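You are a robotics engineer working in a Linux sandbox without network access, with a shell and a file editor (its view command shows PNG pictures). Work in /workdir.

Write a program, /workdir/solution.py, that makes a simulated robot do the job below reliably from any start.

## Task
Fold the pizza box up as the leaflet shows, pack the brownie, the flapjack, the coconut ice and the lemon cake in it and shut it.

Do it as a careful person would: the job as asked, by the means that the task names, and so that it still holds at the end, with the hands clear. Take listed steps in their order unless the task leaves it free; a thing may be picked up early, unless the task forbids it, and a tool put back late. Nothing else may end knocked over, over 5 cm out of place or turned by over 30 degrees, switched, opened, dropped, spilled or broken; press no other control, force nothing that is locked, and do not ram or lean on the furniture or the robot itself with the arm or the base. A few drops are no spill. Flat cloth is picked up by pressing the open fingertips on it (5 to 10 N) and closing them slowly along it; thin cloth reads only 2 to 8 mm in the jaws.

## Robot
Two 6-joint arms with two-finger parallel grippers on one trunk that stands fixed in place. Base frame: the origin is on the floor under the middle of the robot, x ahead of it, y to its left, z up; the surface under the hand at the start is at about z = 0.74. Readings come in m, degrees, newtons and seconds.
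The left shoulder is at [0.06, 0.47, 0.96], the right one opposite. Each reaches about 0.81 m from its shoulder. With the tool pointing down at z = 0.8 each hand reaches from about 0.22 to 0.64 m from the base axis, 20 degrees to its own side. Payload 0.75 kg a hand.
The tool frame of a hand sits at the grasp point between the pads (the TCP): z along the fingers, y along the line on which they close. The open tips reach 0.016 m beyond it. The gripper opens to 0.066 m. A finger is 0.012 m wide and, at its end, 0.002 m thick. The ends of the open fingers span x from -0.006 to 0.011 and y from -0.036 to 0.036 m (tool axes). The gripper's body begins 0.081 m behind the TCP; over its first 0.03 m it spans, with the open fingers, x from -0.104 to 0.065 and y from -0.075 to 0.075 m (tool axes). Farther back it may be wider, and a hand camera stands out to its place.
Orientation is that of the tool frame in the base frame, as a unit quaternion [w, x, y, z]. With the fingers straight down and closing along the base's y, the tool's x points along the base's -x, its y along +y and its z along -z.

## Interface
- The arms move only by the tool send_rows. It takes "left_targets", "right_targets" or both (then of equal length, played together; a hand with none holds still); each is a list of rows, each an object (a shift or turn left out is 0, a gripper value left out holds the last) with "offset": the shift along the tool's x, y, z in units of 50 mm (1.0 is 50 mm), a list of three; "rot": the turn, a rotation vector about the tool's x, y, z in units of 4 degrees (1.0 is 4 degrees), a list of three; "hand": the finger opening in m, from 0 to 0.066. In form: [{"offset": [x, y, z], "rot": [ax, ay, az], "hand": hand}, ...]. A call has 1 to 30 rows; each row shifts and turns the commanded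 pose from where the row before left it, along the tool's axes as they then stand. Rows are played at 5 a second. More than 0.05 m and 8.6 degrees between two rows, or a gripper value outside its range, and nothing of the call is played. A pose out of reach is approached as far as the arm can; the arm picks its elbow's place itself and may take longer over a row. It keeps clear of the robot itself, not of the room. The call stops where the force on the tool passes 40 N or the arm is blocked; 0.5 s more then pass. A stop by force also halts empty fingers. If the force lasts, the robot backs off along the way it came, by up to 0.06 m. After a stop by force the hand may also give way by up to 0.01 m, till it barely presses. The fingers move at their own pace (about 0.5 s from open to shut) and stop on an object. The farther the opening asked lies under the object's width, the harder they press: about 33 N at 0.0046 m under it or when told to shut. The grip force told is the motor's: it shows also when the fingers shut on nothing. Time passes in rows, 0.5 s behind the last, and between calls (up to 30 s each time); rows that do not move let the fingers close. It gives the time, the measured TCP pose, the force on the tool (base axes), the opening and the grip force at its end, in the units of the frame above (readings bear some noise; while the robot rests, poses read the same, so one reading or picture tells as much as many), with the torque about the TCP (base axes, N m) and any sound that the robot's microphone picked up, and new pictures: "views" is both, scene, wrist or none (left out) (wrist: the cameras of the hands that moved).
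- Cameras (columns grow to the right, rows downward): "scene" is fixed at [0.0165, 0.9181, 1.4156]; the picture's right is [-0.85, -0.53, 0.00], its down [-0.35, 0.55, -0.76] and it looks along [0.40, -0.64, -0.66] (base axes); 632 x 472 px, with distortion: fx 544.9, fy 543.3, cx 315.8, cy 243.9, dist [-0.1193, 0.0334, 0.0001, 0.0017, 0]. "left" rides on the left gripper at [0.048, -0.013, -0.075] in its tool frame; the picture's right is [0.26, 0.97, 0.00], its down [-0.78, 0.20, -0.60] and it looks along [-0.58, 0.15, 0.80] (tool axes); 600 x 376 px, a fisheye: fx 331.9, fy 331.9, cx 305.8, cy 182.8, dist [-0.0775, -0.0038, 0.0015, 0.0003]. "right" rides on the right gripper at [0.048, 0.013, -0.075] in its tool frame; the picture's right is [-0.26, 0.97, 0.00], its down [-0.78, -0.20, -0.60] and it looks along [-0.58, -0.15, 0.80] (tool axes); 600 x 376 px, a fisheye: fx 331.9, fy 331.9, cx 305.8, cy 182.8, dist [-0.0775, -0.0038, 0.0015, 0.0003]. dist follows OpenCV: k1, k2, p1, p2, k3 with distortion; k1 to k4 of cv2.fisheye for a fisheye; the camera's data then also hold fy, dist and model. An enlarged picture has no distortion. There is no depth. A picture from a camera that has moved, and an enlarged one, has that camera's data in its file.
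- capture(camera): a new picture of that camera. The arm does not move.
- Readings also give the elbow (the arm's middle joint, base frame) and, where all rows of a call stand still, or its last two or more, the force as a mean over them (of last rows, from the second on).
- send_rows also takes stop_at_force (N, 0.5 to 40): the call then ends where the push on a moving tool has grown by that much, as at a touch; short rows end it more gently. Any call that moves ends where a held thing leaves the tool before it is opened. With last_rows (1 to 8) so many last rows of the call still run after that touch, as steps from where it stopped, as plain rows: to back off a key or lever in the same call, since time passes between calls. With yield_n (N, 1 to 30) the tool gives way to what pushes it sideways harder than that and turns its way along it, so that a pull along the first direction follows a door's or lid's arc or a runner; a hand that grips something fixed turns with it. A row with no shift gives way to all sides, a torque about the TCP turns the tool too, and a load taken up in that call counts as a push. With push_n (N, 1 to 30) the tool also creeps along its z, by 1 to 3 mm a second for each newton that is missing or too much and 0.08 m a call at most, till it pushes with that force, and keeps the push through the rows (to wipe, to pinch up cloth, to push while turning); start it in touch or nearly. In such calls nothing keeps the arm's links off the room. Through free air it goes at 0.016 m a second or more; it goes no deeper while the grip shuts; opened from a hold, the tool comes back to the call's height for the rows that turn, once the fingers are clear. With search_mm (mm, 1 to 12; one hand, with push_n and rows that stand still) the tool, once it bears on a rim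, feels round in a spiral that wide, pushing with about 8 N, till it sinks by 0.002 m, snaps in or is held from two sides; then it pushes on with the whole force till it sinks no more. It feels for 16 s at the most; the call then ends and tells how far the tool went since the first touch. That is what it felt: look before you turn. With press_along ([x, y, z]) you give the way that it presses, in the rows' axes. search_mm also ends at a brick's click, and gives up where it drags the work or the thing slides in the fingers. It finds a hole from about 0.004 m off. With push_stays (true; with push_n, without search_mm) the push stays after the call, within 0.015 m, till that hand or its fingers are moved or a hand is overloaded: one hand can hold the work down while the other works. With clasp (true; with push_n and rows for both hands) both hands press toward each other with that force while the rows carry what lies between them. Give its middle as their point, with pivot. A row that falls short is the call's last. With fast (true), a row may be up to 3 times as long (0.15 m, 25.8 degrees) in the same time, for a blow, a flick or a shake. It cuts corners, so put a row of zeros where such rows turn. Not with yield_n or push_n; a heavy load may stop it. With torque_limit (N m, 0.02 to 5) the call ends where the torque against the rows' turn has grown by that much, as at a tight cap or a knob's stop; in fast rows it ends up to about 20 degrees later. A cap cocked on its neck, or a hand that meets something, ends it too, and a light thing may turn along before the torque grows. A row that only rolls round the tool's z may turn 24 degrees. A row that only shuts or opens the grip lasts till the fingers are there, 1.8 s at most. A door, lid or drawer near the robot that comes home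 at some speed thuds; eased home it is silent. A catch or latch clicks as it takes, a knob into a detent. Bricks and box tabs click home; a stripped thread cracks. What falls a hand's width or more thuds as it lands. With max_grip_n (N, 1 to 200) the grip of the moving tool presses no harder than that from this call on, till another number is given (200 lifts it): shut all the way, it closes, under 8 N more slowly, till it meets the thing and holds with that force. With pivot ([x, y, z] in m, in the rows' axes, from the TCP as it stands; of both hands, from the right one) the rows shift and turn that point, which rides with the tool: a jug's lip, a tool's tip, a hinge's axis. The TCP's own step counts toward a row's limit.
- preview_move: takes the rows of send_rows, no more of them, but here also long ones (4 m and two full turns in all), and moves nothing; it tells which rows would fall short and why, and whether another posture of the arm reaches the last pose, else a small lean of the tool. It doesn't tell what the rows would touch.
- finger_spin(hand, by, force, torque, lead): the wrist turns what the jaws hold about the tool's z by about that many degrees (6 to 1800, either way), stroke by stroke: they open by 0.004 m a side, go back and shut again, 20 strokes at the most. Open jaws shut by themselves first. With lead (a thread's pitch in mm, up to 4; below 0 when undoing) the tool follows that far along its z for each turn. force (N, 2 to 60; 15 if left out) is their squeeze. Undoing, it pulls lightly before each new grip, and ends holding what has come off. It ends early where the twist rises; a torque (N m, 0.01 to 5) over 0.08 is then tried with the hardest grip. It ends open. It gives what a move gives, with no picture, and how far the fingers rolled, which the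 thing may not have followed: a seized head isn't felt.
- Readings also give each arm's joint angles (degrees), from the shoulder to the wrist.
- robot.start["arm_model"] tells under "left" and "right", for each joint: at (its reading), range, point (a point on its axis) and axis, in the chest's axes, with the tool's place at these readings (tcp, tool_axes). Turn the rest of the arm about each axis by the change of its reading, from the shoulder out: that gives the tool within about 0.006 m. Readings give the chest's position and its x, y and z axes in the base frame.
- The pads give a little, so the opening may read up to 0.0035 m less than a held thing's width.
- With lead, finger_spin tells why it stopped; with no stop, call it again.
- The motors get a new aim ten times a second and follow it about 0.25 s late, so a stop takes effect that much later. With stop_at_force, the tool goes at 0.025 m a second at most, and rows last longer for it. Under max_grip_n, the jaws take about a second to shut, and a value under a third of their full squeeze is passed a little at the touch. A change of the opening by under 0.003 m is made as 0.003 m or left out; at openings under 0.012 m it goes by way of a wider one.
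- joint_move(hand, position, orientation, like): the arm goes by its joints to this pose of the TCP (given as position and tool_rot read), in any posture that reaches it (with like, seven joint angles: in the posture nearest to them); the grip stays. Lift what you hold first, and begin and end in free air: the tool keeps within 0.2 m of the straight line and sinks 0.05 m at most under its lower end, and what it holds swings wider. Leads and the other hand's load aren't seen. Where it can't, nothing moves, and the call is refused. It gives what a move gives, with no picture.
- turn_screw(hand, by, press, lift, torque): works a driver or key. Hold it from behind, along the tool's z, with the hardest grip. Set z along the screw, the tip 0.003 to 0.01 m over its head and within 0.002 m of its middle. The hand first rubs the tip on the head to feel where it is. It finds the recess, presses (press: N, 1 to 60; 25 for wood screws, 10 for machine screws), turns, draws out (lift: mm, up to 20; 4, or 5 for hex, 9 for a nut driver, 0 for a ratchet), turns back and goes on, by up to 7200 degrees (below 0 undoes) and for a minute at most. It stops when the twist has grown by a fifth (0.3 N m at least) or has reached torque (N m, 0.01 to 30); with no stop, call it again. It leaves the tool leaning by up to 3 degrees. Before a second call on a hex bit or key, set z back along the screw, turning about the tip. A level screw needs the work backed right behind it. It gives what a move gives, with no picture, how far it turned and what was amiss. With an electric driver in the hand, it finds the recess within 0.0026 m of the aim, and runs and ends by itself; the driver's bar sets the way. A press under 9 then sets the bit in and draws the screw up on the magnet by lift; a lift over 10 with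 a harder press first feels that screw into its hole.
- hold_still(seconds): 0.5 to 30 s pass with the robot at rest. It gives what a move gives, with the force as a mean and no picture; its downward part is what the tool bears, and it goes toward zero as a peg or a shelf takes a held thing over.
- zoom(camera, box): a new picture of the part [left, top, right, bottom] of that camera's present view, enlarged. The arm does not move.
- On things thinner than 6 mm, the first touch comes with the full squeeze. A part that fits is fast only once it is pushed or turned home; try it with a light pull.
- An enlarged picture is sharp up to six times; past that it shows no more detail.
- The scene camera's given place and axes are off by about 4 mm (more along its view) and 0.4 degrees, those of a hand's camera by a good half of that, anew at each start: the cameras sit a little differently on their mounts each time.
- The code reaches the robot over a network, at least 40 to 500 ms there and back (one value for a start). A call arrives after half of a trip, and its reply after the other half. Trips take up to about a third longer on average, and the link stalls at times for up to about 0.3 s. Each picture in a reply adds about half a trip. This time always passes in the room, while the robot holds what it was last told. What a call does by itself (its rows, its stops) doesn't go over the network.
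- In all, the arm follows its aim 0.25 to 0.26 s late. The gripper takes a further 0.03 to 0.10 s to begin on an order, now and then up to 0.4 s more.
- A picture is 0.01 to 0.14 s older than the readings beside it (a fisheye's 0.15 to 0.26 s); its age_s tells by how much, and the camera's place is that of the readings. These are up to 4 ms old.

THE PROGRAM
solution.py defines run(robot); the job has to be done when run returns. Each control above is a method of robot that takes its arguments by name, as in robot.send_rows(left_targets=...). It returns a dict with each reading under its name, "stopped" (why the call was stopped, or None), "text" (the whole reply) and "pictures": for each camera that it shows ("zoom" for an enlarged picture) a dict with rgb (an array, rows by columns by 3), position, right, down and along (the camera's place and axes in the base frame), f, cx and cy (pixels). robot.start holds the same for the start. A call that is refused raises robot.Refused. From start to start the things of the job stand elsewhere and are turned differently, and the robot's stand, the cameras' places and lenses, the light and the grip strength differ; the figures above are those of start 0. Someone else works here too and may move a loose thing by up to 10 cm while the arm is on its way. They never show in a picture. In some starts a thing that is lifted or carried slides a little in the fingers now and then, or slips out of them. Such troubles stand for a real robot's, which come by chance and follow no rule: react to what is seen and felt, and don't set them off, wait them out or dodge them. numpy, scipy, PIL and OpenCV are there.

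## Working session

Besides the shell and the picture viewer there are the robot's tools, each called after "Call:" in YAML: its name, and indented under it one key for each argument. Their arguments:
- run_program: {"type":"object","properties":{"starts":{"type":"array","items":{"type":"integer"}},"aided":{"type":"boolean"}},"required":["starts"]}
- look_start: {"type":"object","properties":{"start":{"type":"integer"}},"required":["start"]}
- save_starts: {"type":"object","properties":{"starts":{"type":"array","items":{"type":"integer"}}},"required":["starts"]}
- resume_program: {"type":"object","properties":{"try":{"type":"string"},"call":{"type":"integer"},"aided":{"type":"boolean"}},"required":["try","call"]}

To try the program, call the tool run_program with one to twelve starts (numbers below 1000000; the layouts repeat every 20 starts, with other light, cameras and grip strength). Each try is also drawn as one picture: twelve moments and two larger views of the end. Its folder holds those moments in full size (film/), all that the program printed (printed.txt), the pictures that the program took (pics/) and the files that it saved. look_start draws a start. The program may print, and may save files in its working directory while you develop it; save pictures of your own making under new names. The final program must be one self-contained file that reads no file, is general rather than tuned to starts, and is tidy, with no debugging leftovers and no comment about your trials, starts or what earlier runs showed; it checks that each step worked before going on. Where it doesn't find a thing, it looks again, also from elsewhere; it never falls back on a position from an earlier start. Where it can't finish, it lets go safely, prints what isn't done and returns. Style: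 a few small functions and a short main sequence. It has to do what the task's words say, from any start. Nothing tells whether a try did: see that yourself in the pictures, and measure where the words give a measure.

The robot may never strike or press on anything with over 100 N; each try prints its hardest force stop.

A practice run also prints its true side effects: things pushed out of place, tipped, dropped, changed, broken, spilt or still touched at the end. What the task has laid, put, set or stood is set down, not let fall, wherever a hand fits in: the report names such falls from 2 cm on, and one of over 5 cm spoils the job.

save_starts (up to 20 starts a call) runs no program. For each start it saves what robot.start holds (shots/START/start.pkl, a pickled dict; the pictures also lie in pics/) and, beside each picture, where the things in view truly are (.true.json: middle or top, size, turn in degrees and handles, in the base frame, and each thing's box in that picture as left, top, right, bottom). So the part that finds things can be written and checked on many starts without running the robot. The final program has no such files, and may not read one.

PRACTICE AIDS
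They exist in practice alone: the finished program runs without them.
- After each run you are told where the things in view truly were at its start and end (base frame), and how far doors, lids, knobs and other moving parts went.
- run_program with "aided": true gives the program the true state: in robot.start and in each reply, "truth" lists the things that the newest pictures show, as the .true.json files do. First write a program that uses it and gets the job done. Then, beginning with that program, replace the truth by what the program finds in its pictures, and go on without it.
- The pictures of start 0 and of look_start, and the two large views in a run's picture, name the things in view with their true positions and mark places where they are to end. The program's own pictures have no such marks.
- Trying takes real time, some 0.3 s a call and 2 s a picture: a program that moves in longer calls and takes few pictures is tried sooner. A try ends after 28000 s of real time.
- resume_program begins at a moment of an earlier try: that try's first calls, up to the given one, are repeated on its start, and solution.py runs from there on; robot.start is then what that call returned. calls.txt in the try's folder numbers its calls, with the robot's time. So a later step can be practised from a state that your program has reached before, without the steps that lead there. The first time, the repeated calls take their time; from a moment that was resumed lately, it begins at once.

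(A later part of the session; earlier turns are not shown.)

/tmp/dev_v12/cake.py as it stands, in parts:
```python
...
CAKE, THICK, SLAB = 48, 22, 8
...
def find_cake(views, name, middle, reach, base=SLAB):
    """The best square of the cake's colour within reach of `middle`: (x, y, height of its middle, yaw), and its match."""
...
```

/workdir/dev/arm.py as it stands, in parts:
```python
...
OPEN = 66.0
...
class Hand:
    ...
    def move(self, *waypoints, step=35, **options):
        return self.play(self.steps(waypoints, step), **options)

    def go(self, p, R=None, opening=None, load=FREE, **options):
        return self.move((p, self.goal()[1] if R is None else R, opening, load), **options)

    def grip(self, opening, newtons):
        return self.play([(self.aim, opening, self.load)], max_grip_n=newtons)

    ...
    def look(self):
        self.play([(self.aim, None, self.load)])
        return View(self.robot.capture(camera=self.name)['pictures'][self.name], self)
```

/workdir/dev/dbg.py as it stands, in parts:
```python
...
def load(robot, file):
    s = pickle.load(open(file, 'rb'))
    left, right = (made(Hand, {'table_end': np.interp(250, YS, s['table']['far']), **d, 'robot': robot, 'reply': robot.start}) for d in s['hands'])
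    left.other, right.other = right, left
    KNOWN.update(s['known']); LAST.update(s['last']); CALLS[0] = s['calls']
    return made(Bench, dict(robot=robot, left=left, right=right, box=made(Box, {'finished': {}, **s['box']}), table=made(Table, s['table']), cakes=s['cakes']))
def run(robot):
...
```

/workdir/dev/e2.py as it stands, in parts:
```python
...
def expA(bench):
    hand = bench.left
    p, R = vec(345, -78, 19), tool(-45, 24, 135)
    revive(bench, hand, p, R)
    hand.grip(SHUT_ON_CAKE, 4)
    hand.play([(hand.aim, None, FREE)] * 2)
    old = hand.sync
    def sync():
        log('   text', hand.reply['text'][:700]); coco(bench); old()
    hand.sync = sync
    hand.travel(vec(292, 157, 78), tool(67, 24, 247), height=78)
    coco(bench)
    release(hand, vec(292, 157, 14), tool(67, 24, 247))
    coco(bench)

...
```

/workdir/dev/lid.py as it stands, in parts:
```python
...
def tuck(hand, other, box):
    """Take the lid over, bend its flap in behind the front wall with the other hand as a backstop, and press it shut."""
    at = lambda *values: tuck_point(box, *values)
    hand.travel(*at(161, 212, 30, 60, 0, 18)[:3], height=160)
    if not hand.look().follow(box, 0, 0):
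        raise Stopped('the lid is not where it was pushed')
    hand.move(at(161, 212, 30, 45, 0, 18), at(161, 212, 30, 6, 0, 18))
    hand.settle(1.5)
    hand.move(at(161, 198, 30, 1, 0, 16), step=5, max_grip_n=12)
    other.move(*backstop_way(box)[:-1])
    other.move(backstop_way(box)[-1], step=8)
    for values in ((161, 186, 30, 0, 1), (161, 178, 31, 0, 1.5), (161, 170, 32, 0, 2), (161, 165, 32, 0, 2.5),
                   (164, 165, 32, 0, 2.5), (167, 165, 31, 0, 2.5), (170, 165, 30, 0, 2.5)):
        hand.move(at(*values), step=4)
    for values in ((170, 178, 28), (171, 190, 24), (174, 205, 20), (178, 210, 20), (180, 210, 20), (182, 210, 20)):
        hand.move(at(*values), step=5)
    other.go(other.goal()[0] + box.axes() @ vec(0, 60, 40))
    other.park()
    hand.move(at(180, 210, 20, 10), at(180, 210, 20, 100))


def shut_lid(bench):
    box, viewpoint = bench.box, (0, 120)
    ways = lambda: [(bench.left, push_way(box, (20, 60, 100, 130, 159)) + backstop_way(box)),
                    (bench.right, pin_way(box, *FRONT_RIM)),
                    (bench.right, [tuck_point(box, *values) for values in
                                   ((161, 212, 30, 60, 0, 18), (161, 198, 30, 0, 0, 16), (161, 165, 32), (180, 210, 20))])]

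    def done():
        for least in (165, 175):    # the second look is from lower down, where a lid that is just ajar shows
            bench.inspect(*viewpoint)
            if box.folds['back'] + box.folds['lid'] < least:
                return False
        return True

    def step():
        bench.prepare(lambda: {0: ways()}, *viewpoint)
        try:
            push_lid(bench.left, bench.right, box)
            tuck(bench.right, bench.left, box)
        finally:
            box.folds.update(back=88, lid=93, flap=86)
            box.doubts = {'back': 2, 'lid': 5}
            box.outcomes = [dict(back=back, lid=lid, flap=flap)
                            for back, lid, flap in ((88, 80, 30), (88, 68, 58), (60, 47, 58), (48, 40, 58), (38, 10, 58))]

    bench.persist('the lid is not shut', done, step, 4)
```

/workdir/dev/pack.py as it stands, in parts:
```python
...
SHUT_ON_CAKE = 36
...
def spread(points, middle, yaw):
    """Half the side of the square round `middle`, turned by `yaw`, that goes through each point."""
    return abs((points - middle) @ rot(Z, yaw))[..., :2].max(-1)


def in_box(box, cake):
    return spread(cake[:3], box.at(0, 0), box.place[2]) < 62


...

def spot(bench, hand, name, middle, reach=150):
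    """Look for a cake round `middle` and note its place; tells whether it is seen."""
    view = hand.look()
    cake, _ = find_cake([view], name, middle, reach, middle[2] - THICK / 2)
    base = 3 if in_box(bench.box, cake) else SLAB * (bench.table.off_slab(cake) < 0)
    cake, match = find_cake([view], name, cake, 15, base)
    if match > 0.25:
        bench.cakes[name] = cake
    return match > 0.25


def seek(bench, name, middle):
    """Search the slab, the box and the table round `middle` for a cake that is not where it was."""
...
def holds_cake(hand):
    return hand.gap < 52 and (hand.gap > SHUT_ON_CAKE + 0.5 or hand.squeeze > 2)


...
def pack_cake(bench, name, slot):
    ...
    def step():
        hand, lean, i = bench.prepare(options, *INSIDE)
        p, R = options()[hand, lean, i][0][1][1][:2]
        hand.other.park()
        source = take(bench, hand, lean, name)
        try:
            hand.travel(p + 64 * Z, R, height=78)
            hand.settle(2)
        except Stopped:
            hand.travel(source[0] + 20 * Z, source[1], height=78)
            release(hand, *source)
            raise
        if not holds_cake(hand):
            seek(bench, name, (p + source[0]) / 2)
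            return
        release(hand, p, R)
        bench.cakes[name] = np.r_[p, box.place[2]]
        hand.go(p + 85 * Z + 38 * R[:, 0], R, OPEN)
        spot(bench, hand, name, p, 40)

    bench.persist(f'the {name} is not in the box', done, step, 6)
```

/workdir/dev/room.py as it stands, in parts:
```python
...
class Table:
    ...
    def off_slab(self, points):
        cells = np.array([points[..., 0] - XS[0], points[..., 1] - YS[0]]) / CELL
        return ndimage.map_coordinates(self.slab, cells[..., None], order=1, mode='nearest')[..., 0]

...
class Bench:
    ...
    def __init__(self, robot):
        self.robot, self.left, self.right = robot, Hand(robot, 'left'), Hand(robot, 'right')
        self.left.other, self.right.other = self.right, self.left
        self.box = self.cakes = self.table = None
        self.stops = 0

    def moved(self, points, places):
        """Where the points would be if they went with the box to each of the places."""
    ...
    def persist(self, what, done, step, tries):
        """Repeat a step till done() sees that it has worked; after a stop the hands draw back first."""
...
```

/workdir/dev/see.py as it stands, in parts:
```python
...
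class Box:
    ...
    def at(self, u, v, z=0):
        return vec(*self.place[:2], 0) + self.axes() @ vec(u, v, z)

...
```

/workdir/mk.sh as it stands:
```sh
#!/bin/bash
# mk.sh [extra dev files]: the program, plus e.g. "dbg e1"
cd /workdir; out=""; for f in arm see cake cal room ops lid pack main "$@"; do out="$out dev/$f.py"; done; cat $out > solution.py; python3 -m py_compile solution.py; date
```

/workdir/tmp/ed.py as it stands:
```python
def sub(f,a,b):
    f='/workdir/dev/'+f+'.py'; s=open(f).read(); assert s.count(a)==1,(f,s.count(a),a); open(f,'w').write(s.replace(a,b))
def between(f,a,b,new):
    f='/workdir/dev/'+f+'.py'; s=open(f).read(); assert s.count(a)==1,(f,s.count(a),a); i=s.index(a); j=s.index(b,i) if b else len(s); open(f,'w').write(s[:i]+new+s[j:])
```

```bash
cd /workdir && cp -r dev /tmp/dev_v13 && cat > tmp/e.py <<'E'
from ed import *
sub('pack','''def spot(bench, hand, name, middle, reach=150):
    """Look for a cake round `middle` and note its place; tells whether it is seen."""
    view = hand.look()
    cake, _ = find_cake([view], name, middle, reach, middle[2] - THICK / 2)
    base = 3 if in_box(bench.box, cake) else SLAB * (bench.table.off_slab(cake) < 0)
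    cake, match = find_cake([view], name, cake, 15, base)
''','''def footing(bench, cake):
    """The height of what a cake lies on: the slab, the table, the box's floor or the cakes that are packed."""
    if not in_box(bench.box, cake):
        return SLAB * (bench.table.off_slab(cake) < 0)
    nearest = min((spread(cake[:3], bench.box.at(*slot), bench.box.place[2]) for slot in bench.filled), default=np.inf)
    return 3 + np.interp(nearest, (34, 44), (THICK, 0))


def spot(bench, hand, name, middle, reach=150):
    """Look for a cake round `middle` and note its place; tells whether it is seen."""
    view = hand.look()
    cake, _ = find_cake([view], name, middle, reach, middle[2] - THICK / 2)
    cake, match = find_cake([view], name, cake, 20, footing(bench, cake))
''')
sub('pack','(hand.gap > SHUT_ON_CAKE + 0.5 or hand.squeeze > 2)','(hand.gap > SHUT_ON_CAKE + 2 or hand.squeeze > 1.5)')
sub('pack','hand.grip(SHUT_ON_CAKE, 4)','hand.grip(SHUT_ON_CAKE, 3)')
sub('pack','''        bench.cakes[name] = np.r_[p, box.place[2]]
        hand.go(p + 85 * Z + 38 * R[:, 0], R, OPEN)
        spot(bench, hand, name, p, 40)

    bench.persist(f'the {name} is not in the box', done, step, 6)
''','''        hand.go(p + 85 * Z + 38 * R[:, 0], R, OPEN)
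        if not spot(bench, hand, name, p, 40):
            seek(bench, name, p)

    bench.persist(f'the {name} is not in the box', done, step, 6)
    bench.filled.append(slot)
''')
sub('room','        self.stops = 0\n\n    def moved','        self.stops, self.filled = 0, []\n\n    def moved')
sub('dbg',"cakes=s['cakes']))","cakes=s['cakes'], filled=[]))")
sub('lid','''    for values in ((170, 178, 28), (171, 190, 24), (174, 205, 20), (178, 210, 20), (180, 210, 20), (182, 210, 20)):''','''    for values in ((170, 178, 28), (171, 190, 24), (174, 200, 20), (178, 199, 20), (181, 198, 20), (183, 198, 20)):''')
sub('lid','hand.move(at(180, 210, 20, 10), at(180, 210, 20, 100))','hand.move(at(180, 200, 20, 10), at(180, 200, 20, 100))')
sub('lid','(161, 165, 32), (180, 210, 20))','(161, 165, 32), (180, 200, 20))')
E
cd tmp && python3 e.py; cd ..; grep -n "@.*,\(3[0-9]\|4[0-9]\) " runs/076_start2{04,07,16,20,21}/log.txt | grep "^runs[^ ]*r#" | tail -0; for n in 204 207 216 220 221 222 223 225 226 179 215 213; do sed -n '/^--- shut/,$p' runs/076_start$n/log.txt | grep -B3 "^l#.*,72 " | cut -c1-90 | grep "^r#" | tr '\n' '|'; echo; done
```

```text
r#1084 @352,-68,51 e0,1,0 F0,0,2 M5,-3 a1,-3 g43.0/0 lid=90 fl=89|r#1085 @352,-66,44 e1,0,0 F-2,-3,2 M2,6 a0,-3 g46.0/0 T=77 I=102 lid=92|r#1086 @353,-64,38 e1,0,-1 F-1,-4,2 M1,7 a0,-4 g51.9/0 lid=94 fl=86|
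r#1104 @316,-37,51 e-1,2,0 F0,2,3 M0,3 a4,0 g42.9/1 lid=90 fl=89|r#1105 @316,-36,44 e-1,0,0 F-2,-2,2 M2,4 a2,-1 g46.9/0 T=75 lid=92 fl=88|r#1106 @317,-33,38 e0,1,1 F-2,-3,2 M4,6 a1,-1 g50.0/0 I=105 lid=94 fl=86 [311,64,-9]|
r#1005 @322,-51,51 e-1,2,2 F-1,0,2 M1,3 a0,-3 g43.3/0 lid=89 fw=88 fl=90|r#1006 @322,-49,44 e0,1,1 F-3,-2,2 M2,6 a-1,-4 g46.4/0 lid=91|r#1007 @322,-47,38 e2,1,1 F-1,0,2 M-5,8 a0,-2 g51.4/0 T=75 I=104 lid=93 fl=86|
r#1032 @323,-37,51 e0,3,0 F0,2,2 M-1,2 a2,2 g44.6/0 lid=90 fl=89 [294,53,6]|r#1033 @323,-35,44 e0,2,0 F-2,-3,1 M0,3 a2,3 g47.6/0 lid=92|r#1034 @323,-33,38 e2,1,1 F-1,-2,3 M-1,2 a3,1 g51.5/0 I=102 lid=94 fl=86|
r#1054 @296,-10,51 e1,0,1 F1,2,1 M1,2 a2,-2 g45.4/0 lid=90 fl=89|r#1055 @296,-8,44 e1,-1,1 F-2,-3,2 M2,2 a2,-3 g48.4/0 I=102 lid=92|r#1056 @297,-6,38 e2,0,2 F-2,-3,3 M5,3 a3,-5 g51.2/0 T=76 lid=94 fl=86 [315,89,-14]|
r#1078 @298,-17,51 e-1,2,3 F0,1,2 M-2,2 a7,0 g44.5/1 lid=90 fl=89|r#1079 @298,-15,44 e-1,-1,0 F-1,-3,1 M-4,3 a1,2 g47.4/0 I=102 lid=92 fl=87|r#1080 @299,-13,38 e0,0,1 F-1,-3,2 M-3,2 a3,4 g51.5/0 I=105 T=75 fl=85 [320,80,-16]|
r#977 @331,-12,51 e-3,2,-1 F0,2,2 M1,9 a-1,1 g42.4/1 lid=91 fl=88|r#978 @331,-10,44 e-2,2,-2 F-1,-2,1 M-2,4 a1,0 g48.4/0 I=102 lid=93 fl=87|r#979 @331,-7,38 e0,3,1 F-2,-4,4 M10,3 a2,-5 g51.4/0 T=76 [325,87,0]|
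r#1019 @307,-24,51 e0,2,2 F0,0,2 M2,7 a5,-1 g42.4/1 lid=91 fl=88|r#1020 @307,-22,44 e1,-1,0 F-2,-3,3 M-2,3 a-2,0 g47.6/0 lid=94 fl=86|r#1021 @306,-20,38 e3,0,4 F-3,-5,6 M11,9 a7,-2 g50.8/0 I=103 fl=84 [290,72,7]|
r#1020 @322,-48,51 e-1,3,1 F0,2,2 M-2,0 a3,-2 g43.7/0 lid=89 fl=90|r#1021 @322,-46,44 e0,0,1 F-2,-3,2 M-4,3 a0,0 g46.8/0 lid=92 fl=88|r#1022 @322,-43,38 e1,0,1 F-1,-4,1 M-2,5 a3,-2 g49.5/0 lid=94 fl=86|
r#1049 @290,-25,51 e-2,3,1 F0,0,2 M-5,-3 a4,1 g44.4/1 lid=90 fl=89|r#1050 @291,-23,44 e-3,2,1 F-2,-3,2 M-2,-1 a3,-1 g47.4/0 lid=92|r#1051 @292,-21,38 e-3,2,2 F-2,-4,5 M6,-4 a3,-2 g50.3/0 I=102 lid=94 fl=86|
r#1071 @283,14,51 e1,2,2 F1,1,2 M-2,0 a3,-3 g44.4/0 lid=91 fl=89|r#1072 @284,16,44 e1,1,3 F-2,-2,2 M-1,0 a5,-2 g47.3/0 T=76 I=103 lid=92|r#1073 @285,19,38 e2,3,4 F-2,-3,3 M7,0 a6,-5 g51.3/0 fl=86|
r#974 @310,-41,51 e-2,-3,-1 F0,-1,0 M4,-4 a-4,-1 g44.7/0|r#975 @311,-40,44 e-3,-5,-3 F-3,-6,2 M-2,4 a-9,3 g47.3/0 lid=88 fl=90 [319,54,-10]|r#976 @311,-37,38 e-2,-6,-2 F-3,-7,3 M4,9 a-8,2 g50.5/0 fl=95 [321,56,-10]|
```

```bash
cd /workdir
./mk.sh dbg e1
```

```text
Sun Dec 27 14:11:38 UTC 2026
```

Call:
run_program:
  starts: [230,231,232,233,234,235,237,238,242,243,248,249]
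  aided: true

```text
start 230: the program ran to its end; ended at 1920 s after 1035 calls; force stops 0; side effects: none; picture: runs/084_start230/film.png
truly, at the start (base frame, m): pizza box middle [0.377, 0.116, 0.741], turned 21.0 degrees; brownie middle [0.372, -0.147, 0.759], turned 108.0 degrees; pizza box inside top [0.377, 0.118, 0.743], turned 21.0 degrees; flapjack middle [0.4, -0.229, 0.759], turned 110.0 degrees; coconut ice middle [0.467, -0.115, 0.759], turned 112.0 degrees; lemon cake middle [0.494, -0.197, 0.759], turned 109.0 degrees; square cake slab middle [0.433, -0.172, 0.744], turned 108.0 degrees; pizza box left side middle [0.273, 0.076, 0.741], turned to 0.0 degrees (shut 90.0, open 0.0); pizza box front wall middle [0.42, 0.007, 0.741], turned to -0.0 degrees (shut 90.0, open 0.0); pizza box left front ear middle [0.315, -0.034, 0.741], turned to -0.0 degrees (shut 90.0, open 0.0); pizza box inner wall middle [0.44, -0.046, 0.741], turned to 0.0 degrees (shut 90.0, open 0.0); pizza box back wall middle [0.335, 0.226, 0.741], turned to -0.0 degrees (shut 90.0, open 0.0); pizza box wall top middle [0.43, -0.02, 0.741], turned to -0.0 degrees (shut 90.0, open 0.0); pizza box left back ear middle [0.23, 0.185, 0.741], turned to 0.0 degrees (shut 90.0, open 0.0); pizza box right side middle [0.482, 0.157, 0.741], turned to 0.0 degrees (shut 90.0, open 0.0); pizza box right front ear middle [0.524, 0.047, 0.741], turned to -0.0 degrees (shut 90.0, open 0.0)
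truly, at the end (base frame, m): pizza box middle [0.316, 0.044, 0.741], turned -1.0 degrees; pizza box inside top [0.316, 0.046, 0.743], turned -1.0 degrees; square cake slab middle [0.433, -0.172, 0.744], turned 108.0 degrees; feeding bottle middle [0.44, -0.68, 0.793], turned -90.0 degrees; pizza box back wall middle [0.318, 0.137, 0.767], turned to 87.7 degrees (shut 90.0, open 0.0); pizza box wall top middle [0.314, -0.044, 0.794], turned to 73.7 degrees (shut 90.0, open 0.0); pizza box front wall middle [0.314, -0.048, 0.767], turned to 89.8 degrees (shut 90.0, open 0.0); pizza box inner wall middle [0.315, -0.041, 0.769], turned to 106.5 degrees (shut 90.0, open 0.0); pizza box lid middle [0.317, 0.051, 0.79], turned to 94.2 degrees (shut 90.0, open 0.0); feeding bottle middle [0.44, -0.77, 0.793], turned -110.0 degrees; pizza box left lid wing middle [0.237, 0.05, 0.77], turned to 97.9 degrees (shut 90.0, open 0.0)
truly, parts that move: pizza box left side turns from 90 (shut) to 0 (open) degrees: 0 at the start, 0 to 136.7 on the way, 89.6 at the end; pizza box front wall turns from 90 (shut) to 0 (open) degrees: -0 at the start, -3.1 to 96.2 on the way, 89.8 at the end; pizza box left front ear turns from 90 (shut) to 0 (open) degrees: -0 at the start, -4.4 to 142.4 on the way, 89.6 at the end; pizza box inner wall turns from 90 (shut) to 0 (open) degrees: 0 at the start, -0.7 to 154.6 on the way, 106.5 at the end; pizza box back wall turns from 90 (shut) to 0 (open) degrees: -0 at the start, -0.9 to 90.7 on the way, 87.7 at the end; pizza box wall top turns from 90 (shut) to 0 (open) degrees: -0 at the start, -0.2 to 79.8 on the way, 73.7 at the end; pizza box left back ear turns from 90 (shut) to 0 (open) degrees: 0 at the start, -4.3 to 163.2 on the way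, 89.9 at the end; pizza box right side turns from 90 (shut) to 0 (open) degrees: 0 at the start, 0 to 133.5 on the way, 89.5 at the end

start 231: the program ran to its end; ended at 1991 s after 1065 calls; force stops 3, the hardest at 40 N; side effects: none; picture: runs/084_start231/film.png
truly, at the start (base frame, m): pizza box middle [0.268, 0.173, 0.741], turned 6.0 degrees; brownie middle [0.41, -0.233, 0.759], turned -35.0 degrees; pizza box inside top [0.268, 0.174, 0.743], turned 6.0 degrees; flapjack middle [0.34, -0.184, 0.759], turned -34.0 degrees; coconut ice middle [0.353, -0.315, 0.759], turned -31.0 degrees; lemon cake middle [0.283, -0.266, 0.759], turned -35.0 degrees; pizza box right front ear middle [0.391, 0.067, 0.741], turned to -0.0 degrees (shut 90.0, open 0.0); pizza box front wall middle [0.279, 0.056, 0.741], turned to -0.0 degrees (shut 90.0, open 0.0); pizza box wall top middle [0.282, 0.027, 0.741], turned to -0.0 degrees (shut 90.0, open 0.0); pizza box inner wall middle [0.285, -0.001, 0.741], turned to -0.0 degrees (shut 90.0, open 0.0); pizza box right side middle [0.38, 0.184, 0.741], turned to 0.0 degrees (shut 90.0, open 0.0); pizza box left front ear middle [0.168, 0.045, 0.741], turned to -0.0 degrees (shut 90.0, open 0.0); square cake slab middle [0.347, -0.25, 0.744], turned -35.0 degrees; pizza box left side middle [0.156, 0.162, 0.741], turned to 0.0 degrees (shut 90.0, open 0.0); leaflet middle [0.645, 0.146, 0.873], turned -86.0 degrees; pizza box right back ear middle [0.368, 0.3, 0.741], turned to 0.0 degrees (shut 90.0, open 0.0)
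truly, at the end (base frame, m): pizza box middle [0.315, 0.043, 0.741], turned -1.0 degrees; pizza box inside top [0.315, 0.045, 0.743], turned -1.0 degrees; square cake slab middle [0.346, -0.25, 0.744], turned -35.0 degrees; pizza box back wall middle [0.316, 0.136, 0.767], turned to 87.8 degrees (shut 90.0, open 0.0); feeding bottle middle [0.44, -0.73, 0.793], turned -90.0 degrees; pizza box wall top middle [0.313, -0.045, 0.793], turned to 76.3 degrees (shut 90.0, open 0.0); pizza box front wall middle [0.313, -0.049, 0.767], turned to 89.6 degrees (shut 90.0, open 0.0); pizza box inner wall middle [0.313, -0.042, 0.769], turned to 102.7 degrees (shut 90.0, open 0.0); pizza box lid flap middle [0.313, -0.037, 0.765], turned to 85.4 degrees (shut 90.0, open 0.0); pizza box lid middle [0.315, 0.05, 0.789], turned to 94.4 degrees (shut 90.0, open 0.0); pizza box left lid wing middle [0.234, 0.049, 0.769], turned to 92.7 degrees (shut 90.0, open 0.0)
truly, parts that move: pizza box right front ear turns from 90 (shut) to 0 (open) degrees: -0 at the start, -12.7 to 140.5 on the way, 89.6 at the end; pizza box front wall turns from 90 (shut) to 0 (open) degrees: -0 at the start, -1.8 to 92.8 on the way, 89.6 at the end; pizza box wall top turns from 90 (shut) to 0 (open) degrees: -0 at the start, -0.2 to 79.8 on the way, 76.3 at the end; pizza box inner wall turns from 90 (shut) to 0 (open) degrees: -0 at the start, -0.2 to 146.2 on the way, 102.7 at the end; pizza box right side turns from 90 (shut) to 0 (open) degrees: 0 at the start, 0 to 140.7 on the way, 89.6 at the end; pizza box left front ear turns from 90 (shut) to 0 (open) degrees: -0 at the start, -3.4 to 141.4 on the way, 89.6 at the end; pizza box left side turns from 90 (shut) to 0 (open) degrees: 0 at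 the start, 0 to 135.8 on the way, 89.7 at the end; pizza box right back ear turns from 90 (shut) to 0 (open) degrees: 0 at the start, -12.7 to 163.2 on the way, 90.2 at the end

start 232: the program ran to its end; ended at 1708 s after 1042 calls; force stops 0; side effects: none; picture: runs/084_start232/film.png
truly, at the start (base frame, m): pizza box middle [0.294, 0.282, 0.741], turned 30.0 degrees; brownie middle [0.269, -0.095, 0.759], turned 129.0 degrees; pizza box inside top [0.293, 0.284, 0.743], turned 30.0 degrees; flapjack middle [0.324, -0.161, 0.759], turned 131.0 degrees; coconut ice middle [0.346, -0.031, 0.759], turned 133.0 degrees; lemon cake middle [0.401, -0.097, 0.759], turned 130.0 degrees; square cake slab middle [0.335, -0.096, 0.744], turned 130.0 degrees; pizza box right side middle [0.39, 0.339, 0.741], turned to -0.0 degrees (shut 90.0, open 0.0); pizza box right back ear middle [0.332, 0.439, 0.741], turned to 0.0 degrees (shut 90.0, open 0.0); pizza box right front ear middle [0.45, 0.237, 0.741], turned to -0.0 degrees (shut 90.0, open 0.0); leaflet middle [0.674, 0.336, 0.873], turned -83.0 degrees; pizza box inner wall middle [0.381, 0.131, 0.741], turned to -0.0 degrees (shut 90.0, open 0.0); pizza box left front ear middle [0.256, 0.124, 0.741], turned to -0.0 degrees (shut 90.0, open 0.0); pizza box back wall middle [0.235, 0.383, 0.741], turned to -0.0 degrees (shut 90.0, open 0.0); pizza box front wall middle [0.353, 0.181, 0.741], turned to -0.0 degrees (shut 90.0, open 0.0); pizza box wall top middle [0.367, 0.156, 0.741], turned to -0.0 degrees (shut 90.0, open 0.0)
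truly, at the end (base frame, m): pizza box middle [0.288, 0.12, 0.741], turned 1.0 degrees; feeding bottle middle [0.44, -0.58, 0.793], turned -90.0 degrees; pizza box back wall middle [0.287, 0.212, 0.767], turned to 88.1 degrees (shut 90.0, open 0.0); feeding bottle middle [0.44, -0.67, 0.793], turned -110.0 degrees; pizza box lid middle [0.288, 0.127, 0.79], turned to 93.7 degrees (shut 90.0, open 0.0); square cake slab middle [0.335, -0.097, 0.744], turned 130.0 degrees; pizza box left lid wing middle [0.205, 0.123, 0.77], turned to 88.0 degrees (shut 90.0, open 0.0); pizza box right lid wing middle [0.37, 0.125, 0.77], turned to 89.9 degrees (shut 90.0, open 0.0); pizza box left side middle [0.201, 0.119, 0.767], turned to 89.5 degrees (shut 90.0, open 0.0); pizza box right side middle [0.374, 0.121, 0.767], turned to 89.5 degrees (shut 90.0, open 0.0); feeding bottle middle [0.44, -0.76, 0.793], turned -70.0 degrees; leaflet middle [0.674, 0.336, 0.873], turned -83.0 degrees; pizza box wall top middle [0.289, 0.032, 0.793], turned to 75.1 degrees (shut 90.0, open 0.0)
truly, parts that move: pizza box right side turns from 90 (shut) to 0 (open) degrees: -0 at the start, -0 to 138.6 on the way, 89.5 at the end; pizza box right back ear turns from 90 (shut) to 0 (open) degrees: 0 at the start, -8.3 to 163.3 on the way, 90.3 at the end; pizza box right front ear turns from 90 (shut) to 0 (open) degrees: -0 at the start, -8.3 to 141.3 on the way, 89.6 at the end; pizza box inner wall turns from 90 (shut) to 0 (open) degrees: -0 at the start, -0.2 to 150.7 on the way, 104 at the end; pizza box left front ear turns from 90 (shut) to 0 (open) degrees: -0 at the start, -4.9 to 141.6 on the way, 89.6 at the end; pizza box back wall turns from 90 (shut) to 0 (open) degrees: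 -0 at the start, -0.7 to 90.7 on the way, 88.1 at the end; pizza box front wall turns from 90 (shut) to 0 (open) degrees: -0 at the start, -1.2 to 90.9 on the way, 89.7 at the end; pizza box wall top turns from 90 (shut) to 0 (open) degrees: -0 at the start, -0.3 to 79.9 on the way, 75.1 at the end

start 233: the program ran to its end; ended at 1784 s after 1040 calls; force stops 0; side effects: none; picture: runs/084_start233/film.png
truly, at the start (base frame, m): pizza box middle [0.369, 0.204, 0.741], turned -5.0 degrees; brownie middle [0.419, -0.168, 0.759], turned -9.0 degrees; pizza box inside top [0.369, 0.206, 0.743], turned -5.0 degrees; flapjack middle [0.334, -0.155, 0.759], turned -8.0 degrees; coconut ice middle [0.403, -0.267, 0.759], turned -6.0 degrees; lemon cake middle [0.318, -0.253, 0.759], turned -9.0 degrees; pizza box front wall middle [0.359, 0.087, 0.741], turned to -0.0 degrees (shut 90.0, open 0.0); pizza box wall top middle [0.357, 0.058, 0.741], turned to -0.0 degrees (shut 90.0, open 0.0); pizza box inner wall middle [0.354, 0.03, 0.741], turned to 0.0 degrees (shut 90.0, open 0.0); pizza box left front ear middle [0.247, 0.097, 0.741], turned to -0.0 degrees (shut 90.0, open 0.0); pizza box left side middle [0.257, 0.214, 0.741], turned to 0.0 degrees (shut 90.0, open 0.0); pizza box right front ear middle [0.471, 0.077, 0.741], turned to -0.0 degrees (shut 90.0, open 0.0); pizza box right side middle [0.481, 0.194, 0.741], turned to 0.0 degrees (shut 90.0, open 0.0); square cake slab middle [0.369, -0.211, 0.744], turned -9.0 degrees; pizza box back wall middle [0.379, 0.321, 0.741], turned to -0.0 degrees (shut 90.0, open 0.0); pizza box left back ear middle [0.268, 0.33, 0.741], turned to 0.0 degrees (shut 90.0, open 0.0)
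truly, at the end (base frame, m): pizza box middle [0.317, 0.04, 0.741], turned -3.0 degrees; pizza box inside top [0.317, 0.041, 0.743], turned -3.0 degrees; square cake slab middle [0.369, -0.211, 0.744], turned -9.0 degrees; pizza box back wall middle [0.322, 0.132, 0.767], turned to 87.7 degrees (shut 90.0, open 0.0); feeding bottle middle [0.49, -0.68, 0.793], turned -90.0 degrees; pizza box wall top middle [0.312, -0.049, 0.793], turned to 75.7 degrees (shut 90.0, open 0.0); pizza box front wall middle [0.312, -0.052, 0.767], turned to 89.6 degrees (shut 90.0, open 0.0); pizza box inner wall middle [0.313, -0.045, 0.769], turned to 103.2 degrees (shut 90.0, open 0.0); pizza box lid middle [0.317, 0.047, 0.79], turned to 94.2 degrees (shut 90.0, open 0.0); leaflet middle [0.67, 0.287, 0.873], turned -84.0 degrees
truly, parts that move: pizza box front wall turns from 90 (shut) to 0 (open) degrees: -0 at the start, -2.2 to 93 on the way, 89.6 at the end; pizza box wall top turns from 90 (shut) to 0 (open) degrees: -0 at the start, -0.2 to 79.9 on the way, 75.7 at the end; pizza box inner wall turns from 90 (shut) to 0 (open) degrees: 0 at the start, -0.2 to 146.1 on the way, 103.2 at the end; pizza box left front ear turns from 90 (shut) to 0 (open) degrees: -0 at the start, -3.9 to 142.6 on the way, 89.6 at the end; pizza box left side turns from 90 (shut) to 0 (open) degrees: 0 at the start, 0 to 136.2 on the way, 89.5 at the end; pizza box right front ear turns from 90 (shut) to 0 (open) degrees: -0 at the start, -9.6 to 140.9 on the way, 89.6 at the end; pizza box right side turns from 90 (shut) to 0 (open) degrees: 0 at the start, 0 to 139.2 on the way, 89.6 at the end; pizza box back wall turns from 90 (shut) to 0 (open) degrees: -0 at the start, -1.2 to 90.7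 on the way, 87.7 at the end

start 234: the program ran to its end; ended at 1562 s after 998 calls; force stops 0; side effects: none; picture: runs/084_start234/film.png
truly, at the start (base frame, m): pizza box middle [0.38, 0.279, 0.741], turned 8.0 degrees; brownie middle [0.574, -0.059, 0.759], turned -20.0 degrees; pizza box inside top [0.38, 0.281, 0.743], turned 8.0 degrees; flapjack middle [0.493, -0.029, 0.759], turned -19.0 degrees; coconut ice middle [0.54, -0.153, 0.759], turned -16.0 degrees; lemon cake middle [0.459, -0.123, 0.759], turned -20.0 degrees; pizza box front wall middle [0.397, 0.163, 0.741], turned to -0.0 degrees (shut 90.0, open 0.0); pizza box right side middle [0.491, 0.295, 0.741], turned to 0.0 degrees (shut 90.0, open 0.0); pizza box left side middle [0.269, 0.263, 0.741], turned to 0.0 degrees (shut 90.0, open 0.0); pizza box wall top middle [0.401, 0.135, 0.741], turned to -0.0 degrees (shut 90.0, open 0.0); pizza box back wall middle [0.364, 0.395, 0.741], turned to -0.0 degrees (shut 90.0, open 0.0); pizza box right front ear middle [0.508, 0.179, 0.741], turned to -0.0 degrees (shut 90.0, open 0.0); pizza box inner wall middle [0.405, 0.106, 0.741], turned to 0.0 degrees (shut 90.0, open 0.0); pizza box left front ear middle [0.286, 0.147, 0.741], turned to -0.0 degrees (shut 90.0, open 0.0); pizza box right back ear middle [0.475, 0.411, 0.741], turned to 0.0 degrees (shut 90.0, open 0.0); leaflet middle [0.655, 0.358, 0.873], turned -94.0 degrees
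truly, at the end (base frame, m): pizza box middle [0.315, 0.047, 0.741], turned 0.0 degrees; pizza box inside top [0.315, 0.049, 0.743], turned 0.0 degrees; feeding bottle middle [0.49, -0.63, 0.793], turned -90.0 degrees; pizza box back wall middle [0.316, 0.14, 0.767], turned to 87.7 degrees (shut 90.0, open 0.0); pizza box wall top middle [0.314, -0.041, 0.793], turned to 75.2 degrees (shut 90.0, open 0.0); pizza box front wall middle [0.314, -0.044, 0.767], turned to 89.7 degrees (shut 90.0, open 0.0); feeding bottle middle [0.49, -0.72, 0.793], turned -110.0 degrees; pizza box inner wall middle [0.314, -0.037, 0.769], turned to 104.1 degrees (shut 90.0, open 0.0); leaflet middle [0.655, 0.358, 0.873], turned -94.0 degrees; pizza box lid middle [0.315, 0.054, 0.79], turned to 94.2 degrees (shut 90.0, open 0.0)
truly, parts that move: pizza box front wall turns from 90 (shut) to 0 (open) degrees: -0 at the start, -2.8 to 91.3 on the way, 89.7 at the end; pizza box right side turns from 90 (shut) to 0 (open) degrees: 0 at the start, 0 to 139 on the way, 89.5 at the end; pizza box left side turns from 90 (shut) to 0 (open) degrees: 0 at the start, 0 to 136.8 on the way, 89.5 at the end; pizza box wall top turns from 90 (shut) to 0 (open) degrees: -0 at the start, -0.2 to 79.6 on the way, 75.2 at the end; pizza box back wall turns from 90 (shut) to 0 (open) degrees: -0 at the start, -0.7 to 90.7 on the way, 87.7 at the end; pizza box right front ear turns from 90 (shut) to 0 (open) degrees: -0 at the start, -9.1 to 141.9 on the way, 89.6 at the end; pizza box inner wall turns from 90 (shut) to 0 (open) degrees: 0 at the start, -0.2 to 148.2 on the way, 104.1 at the end; pizza box left front ear turns from 90 (shut) to 0 (open) degrees: -0 at the start, -4.5 to 142 on the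 way, 89.6 at the end

start 235: the program ran to its end; ended at 1668 s after 1066 calls; force stops 1, the hardest at 44 N; side effects: none; picture: runs/084_start235/film.png
truly, at the start (base frame, m): pizza box middle [0.295, 0.323, 0.741], turned -2.0 degrees; brownie middle [0.407, -0.15, 0.759], turned -137.0 degrees; pizza box inside top [0.295, 0.325, 0.743], turned -2.0 degrees; flapjack middle [0.469, -0.091, 0.759], turned -136.0 degrees; coconut ice middle [0.338, -0.077, 0.759], turned -133.0 degrees; lemon cake middle [0.401, -0.018, 0.759], turned -137.0 degrees; pizza box front wall middle [0.292, 0.206, 0.741], turned to -0.0 degrees (shut 90.0, open 0.0); pizza box right front ear middle [0.404, 0.203, 0.741], turned to -0.0 degrees (shut 90.0, open 0.0); pizza box wall top middle [0.291, 0.177, 0.741], turned to -0.0 degrees (shut 90.0, open 0.0); pizza box inner wall middle [0.29, 0.149, 0.741], turned to 0.0 degrees (shut 90.0, open 0.0); pizza box right side middle [0.407, 0.32, 0.741], turned to 0.0 degrees (shut 90.0, open 0.0); pizza box left front ear middle [0.18, 0.209, 0.741], turned to -0.0 degrees (shut 90.0, open 0.0); pizza box left side middle [0.183, 0.326, 0.741], turned to 0.0 degrees (shut 90.0, open 0.0); square cake slab middle [0.404, -0.084, 0.744], turned -137.0 degrees; pizza box back wall middle [0.298, 0.44, 0.741], turned to -0.0 degrees (shut 90.0, open 0.0); pizza box right back ear middle [0.41, 0.437, 0.741], turned to 0.0 degrees (shut 90.0, open 0.0)
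truly, at the end (base frame, m): pizza box middle [0.342, 0.175, 0.741], turned 0.0 degrees; feeding bottle middle [0.44, -0.58, 0.793], turned -90.0 degrees; pizza box back wall middle [0.342, 0.268, 0.767], turned to 87.7 degrees (shut 90.0, open 0.0); pizza box lid middle [0.342, 0.182, 0.789], turned to 94.5 degrees (shut 90.0, open 0.0); pizza box left lid wing middle [0.26, 0.18, 0.769], turned to 90.5 degrees (shut 90.0, open 0.0); pizza box left side middle [0.255, 0.176, 0.767], turned to 90.2 degrees (shut 90.0, open 0.0); feeding bottle middle [0.44, -0.67, 0.793], turned -110.0 degrees; pizza box right lid wing middle [0.424, 0.179, 0.769], turned to 90.8 degrees (shut 90.0, open 0.0); pizza box right side middle [0.428, 0.175, 0.767], turned to 89.6 degrees (shut 90.0, open 0.0); pizza box wall top middle [0.341, 0.087, 0.793], turned to 77.2 degrees (shut 90.0, open 0.0); leaflet middle [0.628, 0.344, 0.873], turned -98.0 degrees; pizza box inner wall middle [0.341, 0.09, 0.769], turned to 101.8 degrees (shut 90.0, open 0.0); square cake slab middle [0.404, -0.084, 0.744], turned -137.0 degrees; pizza box front wall middle [0.341, 0.083, 0.767], turned to 89.6 degrees (shut 90.0, open 0.0); feeding bottle middle [0.44, -0.76, 0.793], turned -70.0 degrees
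truly, parts that move: pizza box front wall turns from 90 (shut) to 0 (open) degrees: -0 at the start, -1.8 to 92.1 on the way, 89.6 at the end; pizza box right front ear turns from 90 (shut) to 0 (open) degrees: -0 at the start, -2.9 to 141.1 on the way, 89.6 at the end; pizza box wall top turns from 90 (shut) to 0 (open) degrees: -0 at the start, -0.2 to 80.4 on the way, 77.2 at the end; pizza box inner wall turns from 90 (shut) to 0 (open) degrees: 0 at the start, -0.1 to 146.1 on the way, 101.8 at the end; pizza box right side turns from 90 (shut) to 0 (open) degrees: 0 at the start, 0 to 136.3 on the way, 89.6 at the end; pizza box left front ear turns from 90 (shut) to 0 (open) degrees: -0 at the start, -3 to 139.2 on the way, 89.6 at the end; pizza box left side turns from 90 (shut) to 0 (open) degrees: 0 at the start, 0 to 135.8 on the way, 90.2 at the end; pizza box back wall turns from 90 (shut) to 0 (open) degrees: -0 at the start, -1.4 to 90.7 on the way, 87.7 at the end

start 237: the program ran to its end; ended at 1755 s after 1100 calls; force stops 1, the hardest at 42 N; side effects: none; picture: runs/084_start237/film.png
truly, at the start (base frame, m): pizza box middle [0.356, 0.141, 0.741], turned 31.0 degrees; brownie middle [0.446, -0.279, 0.759], turned -128.0 degrees; pizza box inside top [0.355, 0.142, 0.743], turned 31.0 degrees; flapjack middle [0.499, -0.211, 0.759], turned -127.0 degrees; coconut ice middle [0.367, -0.218, 0.759], turned -125.0 degrees; lemon cake middle [0.42, -0.15, 0.759], turned -128.0 degrees; pizza box left side middle [0.259, 0.083, 0.741], turned to 0.0 degrees (shut 90.0, open 0.0); pizza box front wall middle [0.416, 0.04, 0.741], turned to -0.0 degrees (shut 90.0, open 0.0); pizza box left front ear middle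 [0.32, -0.018, 0.741], turned to -0.0 degrees (shut 90.0, open 0.0); pizza box wall top middle [0.43, 0.015, 0.741], turned to -0.0 degrees (shut 90.0, open 0.0); square cake slab middle [0.433, -0.214, 0.744], turned -128.0 degrees; pizza box inner wall middle [0.445, -0.009, 0.741], turned to -0.0 degrees (shut 90.0, open 0.0); pizza box right side middle [0.452, 0.198, 0.741], turned to 0.0 degrees (shut 90.0, open 0.0); pizza box back wall middle [0.296, 0.241, 0.741], turned to -0.0 degrees (shut 90.0, open 0.0); pizza box left back ear middle [0.2, 0.183, 0.741], turned to 0.0 degrees (shut 90.0, open 0.0); pizza box right front ear middle [0.512, 0.097, 0.741], turned to -0.0 degrees (shut 90.0, open 0.0)
truly, at the end (base frame, m): pizza box middle [0.316, 0.042, 0.741], turned -1.0 degrees; pizza box inside top [0.316, 0.044, 0.743], turned -1.0 degrees; square cake slab middle [0.433, -0.214, 0.744], turned -128.0 degrees; feeding bottle middle [0.44, -0.68, 0.793], turned -90.0 degrees; pizza box back wall middle [0.318, 0.134, 0.767], turned to 87.7 degrees (shut 90.0, open 0.0); pizza box wall top middle [0.314, -0.047, 0.793], turned to 76.9 degrees (shut 90.0, open 0.0); pizza box front wall middle [0.314, -0.05, 0.767], turned to 89.6 degrees (shut 90.0, open 0.0); pizza box inner wall middle [0.314, -0.043, 0.769], turned to 102.1 degrees (shut 90.0, open 0.0); pizza box lid middle [0.316, 0.049, 0.789], turned to 94.3 degrees (shut 90.0, open 0.0); feeding bottle middle [0.44, -0.77, 0.793], turned -110.0 degrees; pizza box left lid wing middle [0.235, 0.048, 0.769], turned to 94.4 degrees (shut 90.0, open 0.0)
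truly, parts that move: pizza box left side turns from 90 (shut) to 0 (open) degrees: 0 at the start, 0 to 139 on the way, 89.6 at the end; pizza box front wall turns from 90 (shut) to 0 (open) degrees: -0 at the start, -2.1 to 92.1 on the way, 89.6 at the end; pizza box left front ear turns from 90 (shut) to 0 (open) degrees: -0 at the start, -9.1 to 141 on the way, 89.6 at the end; pizza box wall top turns from 90 (shut) to 0 (open) degrees: -0 at the start, -0.3 to 80.7 on the way, 76.9 at the end; pizza box inner wall turns from 90 (shut) to 0 (open) degrees: -0 at the start, -0.4 to 148.2 on the way, 102.1 at the end; pizza box right side turns from 90 (shut) to 0 (open) degrees: 0 at the start, 0 to 137.3 on the way, 89.6 at the end; pizza box back wall turns from 90 (shut) to 0 (open) degrees: -0 at the start, -0.6 to 90.7 on the way, 87.7 at the end; pizza box left back ear turns from 90 (shut) to 0 (open) degrees: 0 at the start, -10 to 163.6 on the way, 89.8 at the end

start 238: the program ran to its end; ended at 1702 s after 1114 calls; force stops 0; side effects: none; picture: runs/084_start238/film.png
truly, at the start (base frame, m): pizza box middle [0.392, 0.191, 0.741], turned 3.0 degrees; brownie middle [0.499, -0.299, 0.759], turned -117.0 degrees; pizza box inside top [0.392, 0.192, 0.743], turned 3.0 degrees; flapjack middle [0.537, -0.222, 0.759], turned -115.0 degrees; coconut ice middle [0.409, -0.255, 0.759], turned -113.0 degrees; lemon cake middle [0.448, -0.178, 0.759], turned -116.0 degrees; pizza box wall top middle [0.398, 0.045, 0.741], turned to -0.0 degrees (shut 90.0, open 0.0); square cake slab middle [0.473, -0.238, 0.744], turned -116.0 degrees; pizza box front wall middle [0.397, 0.074, 0.741], turned to -0.0 degrees (shut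 90.0, open 0.0); pizza box inner wall middle [0.399, 0.016, 0.741], turned to 0.0 degrees (shut 90.0, open 0.0); pizza box left front ear middle [0.285, 0.068, 0.741], turned to -0.0 degrees (shut 90.0, open 0.0); pizza box left side middle [0.28, 0.186, 0.741], turned to 0.0 degrees (shut 90.0, open 0.0); pizza box right front ear middle [0.509, 0.078, 0.741], turned to -0.0 degrees (shut 90.0, open 0.0); pizza box right side middle [0.504, 0.196, 0.741], turned to 0.0 degrees (shut 90.0, open 0.0); pizza box back wall middle [0.386, 0.308, 0.741], turned to -0.0 degrees (shut 90.0, open 0.0); pizza box left back ear middle [0.275, 0.302, 0.741], turned to 0.0 degrees (shut 90.0, open 0.0)
truly, at the end (base frame, m): pizza box middle [0.362, 0.017, 0.741], turned -1.0 degrees; pizza box inside top [0.362, 0.019, 0.743], turned -1.0 degrees; square cake slab middle [0.473, -0.238, 0.744], turned -116.0 degrees; pizza box wall top middle [0.361, -0.072, 0.793], turned to 76.4 degrees (shut 90.0, open 0.0); pizza box front wall middle [0.361, -0.075, 0.767], turned to 89.7 degrees (shut 90.0, open 0.0); pizza box inner wall middle [0.361, -0.068, 0.769], turned to 103.8 degrees (shut 90.0, open 0.0); pizza box back wall middle [0.363, 0.109, 0.767], turned to 87.7 degrees (shut 90.0, open 0.0); feeding bottle middle [0.54, -0.73, 0.793], turned -90.0 degrees
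truly, parts that move: pizza box wall top turns from 90 (shut) to 0 (open) degrees: -0 at the start, -0.2 to 80.8 on the way, 76.4 at the end; pizza box front wall turns from 90 (shut) to 0 (open) degrees: -0 at the start, -1.4 to 93.2 on the way, 89.7 at the end; pizza box inner wall turns from 90 (shut) to 0 (open) degrees: 0 at the start, -0.1 to 146.6 on the way, 103.8 at the end; pizza box left front ear turns from 90 (shut) to 0 (open) degrees: -0 at the start, -4.5 to 140.4 on the way, 89.6 at the end; pizza box left side turns from 90 (shut) to 0 (open) degrees: 0 at the start, 0 to 136.4 on the way, 89.6 at the end; pizza box right front ear turns from 90 (shut) to 0 (open) degrees: -0 at the start, -5.3 to 140.8 on the way, 89.6 at the end; pizza box right side turns from 90 (shut) to 0 (open) degrees: 0 at the start, 0 to 137.1 on the way, 89.6 at the end; pizza box back wall turns from 90 (shut) to 0 (open) degrees: -0 at the start, -1.1 to 90.7 on the way, 87.7 at the end

start 242: the program ran to its end; ended at 1894 s after 1042 calls; force stops 1, the hardest at 43 N; side effects: none; picture: runs/084_start242/film.png
truly, at the start (base frame, m): pizza box middle [0.401, 0.159, 0.742], turned -8.0 degrees; brownie middle [0.351, -0.092, 0.759], turned 58.0 degrees; pizza box inside top [0.401, 0.161, 0.743], turned -8.0 degrees; flapjack middle [0.306, -0.165, 0.759], turned 60.0 degrees; coconut ice middle [0.436, -0.144, 0.759], turned 62.0 degrees; lemon cake middle [0.391, -0.218, 0.759], turned 59.0 degrees; pizza box left side middle [0.29, 0.174, 0.742], turned to -0.0 degrees (shut 90.0, open 0.0); pizza box left front ear middle [0.274, 0.058, 0.742], turned to 0.0 degrees (shut 90.0, open 0.0); pizza box front wall middle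 [0.386, 0.043, 0.742], turned to -0.0 degrees (shut 90.0, open 0.0); pizza box wall top middle [0.382, 0.014, 0.742], turned to -0.0 degrees (shut 90.0, open 0.0); square cake slab middle [0.371, -0.155, 0.744], turned 58.0 degrees; pizza box inner wall middle [0.378, -0.014, 0.742], turned to 0.0 degrees (shut 90.0, open 0.0); pizza box left back ear middle [0.306, 0.29, 0.742], turned to 0.0 degrees (shut 90.0, open 0.0); pizza box back wall middle [0.417, 0.276, 0.742], turned to 0.0 degrees (shut 90.0, open 0.0); pizza box right side middle [0.512, 0.144, 0.742], turned to 0.0 degrees (shut 90.0, open 0.0); pizza box right front ear middle [0.497, 0.028, 0.742], turned to 0.0 degrees (shut 90.0, open 0.0)
truly, at the end (base frame, m): pizza box middle [0.307, 0.059, 0.741], turned 0.0 degrees; pizza box inside top [0.307, 0.061, 0.743], turned 0.0 degrees; square cake slab middle [0.37, -0.156, 0.744], turned 59.0 degrees; feeding bottle middle [0.44, -0.68, 0.793], turned -90.0 degrees; pizza box back wall middle [0.306, 0.152, 0.767], turned to 87.7 degrees (shut 90.0, open 0.0); pizza box wall top middle [0.308, -0.029, 0.793], turned to 78.6 degrees (shut 90.0, open 0.0); pizza box lid middle [0.307, 0.066, 0.789], turned to 94.5 degrees (shut 90.0, open 0.0); pizza box front wall middle [0.308, -0.032, 0.767], turned to 89.6 degrees (shut 90.0, open 0.0); pizza box inner wall middle [0.308, -0.025, 0.769], turned to 100.4 degrees (shut 90.0, open 0.0); feeding bottle middle [0.44, -0.77, 0.793], turned -110.0 degrees; pizza box left lid wing middle [0.225, 0.063, 0.769], turned to 89.0 degrees (shut 90.0, open 0.0); pizza box left side middle [0.22, 0.059, 0.767], turned to 89.7 degrees (shut 90.0, open 0.0)
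truly, parts that move: pizza box left side turns from 90 (shut) to 0 (open) degrees: -0 at the start, -0 to 137.2 on the way, 89.7 at the end; pizza box left front ear turns from 90 (shut) to 0 (open) degrees: 0 at the start, -5.3 to 140.5 on the way, 89.6 at the end; pizza box front wall turns from 90 (shut) to 0 (open) degrees: -0 at the start, -0.9 to 90.5 on the way, 89.6 at the end; pizza box wall top turns from 90 (shut) to 0 (open) degrees: -0 at the start, -0.3 to 82.2 on the way, 78.6 at the end; pizza box inner wall turns from 90 (shut) to 0 (open) degrees: 0 at the start, 0 to 147.3 on the way, 100.4 at the end; pizza box left back ear turns from 90 (shut) to 0 (open) degrees: 0 at the start, -5.3 to 161.7 on the way, 89.8 at the end; pizza box back wall turns from 90 (shut) to 0 (open) degrees: 0 at the start, -1.5 to 90.7 on the way, 87.7 at the end; pizza box right side turns from 90 (shut) to 0 (open) degrees: 0 at the start, 0 to 137.4 on the way, 89.7 at the end

start 243: the program ran to its end; ended at 1650 s after 1052 calls; force stops 0; side effects: none; picture: runs/084_start243/film.png
truly, at the start (base frame, m): pizza box middle [0.483, 0.297, 0.741], turned 21.0 degrees; brownie middle [0.426, -0.059, 0.759], turned 72.0 degrees; pizza box inside top [0.482, 0.298, 0.743], turned 21.0 degrees; flapjack middle [0.399, -0.14, 0.759], turned 73.0 degrees; coconut ice middle [0.521, -0.089, 0.759], turned 76.0 degrees; lemon cake middle [0.495, -0.171, 0.759], turned 72.0 degrees; pizza box left side middle [0.378, 0.257, 0.741], turned to 0.0 degrees (shut 90.0, open 0.0); pizza box left front ear middle [0.419, 0.147, 0.741], turned to -0.0 degrees (shut 90.0, open 0.0); pizza box left back ear middle [0.337, 0.367, 0.741], turned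 to 0.0 degrees (shut 90.0, open 0.0); pizza box front wall middle [0.524, 0.187, 0.741], turned to -0.0 degrees (shut 90.0, open 0.0); pizza box wall top middle [0.534, 0.16, 0.741], turned to -0.0 degrees (shut 90.0, open 0.0); square cake slab middle [0.46, -0.115, 0.744], turned 72.0 degrees; pizza box inner wall middle [0.544, 0.133, 0.741], turned to 0.0 degrees (shut 90.0, open 0.0); pizza box back wall middle [0.442, 0.407, 0.741], turned to -0.0 degrees (shut 90.0, open 0.0); pizza box right side middle [0.588, 0.336, 0.741], turned to 0.0 degrees (shut 90.0, open 0.0); pizza box left lid wing middle [0.306, 0.479, 0.741], turned to 0.0 degrees (shut 90.0, open 0.0)
truly, at the end (base frame, m): pizza box middle [0.326, 0.086, 0.741], turned 0.0 degrees; pizza box back wall middle [0.326, 0.178, 0.767], turned to 88.1 degrees (shut 90.0, open 0.0); feeding bottle middle [0.54, -0.58, 0.793], turned -90.0 degrees; pizza box lid middle [0.326, 0.092, 0.79], turned to 93.3 degrees (shut 90.0, open 0.0); pizza box left lid wing middle [0.247, 0.089, 0.77], turned to 97.8 degrees (shut 90.0, open 0.0); square cake slab middle [0.46, -0.115, 0.744], turned 72.0 degrees; feeding bottle middle [0.54, -0.67, 0.793], turned -110.0 degrees; pizza box left side middle [0.24, 0.085, 0.767], turned to 89.6 degrees (shut 90.0, open 0.0); pizza box right lid wing middle [0.408, 0.09, 0.77], turned to 90.2 degrees (shut 90.0, open 0.0); pizza box right side middle [0.413, 0.086, 0.767], turned to 89.6 degrees (shut 90.0, open 0.0); pizza box wall top middle [0.327, -0.003, 0.793], turned to 74.7 degrees (shut 90.0, open 0.0)
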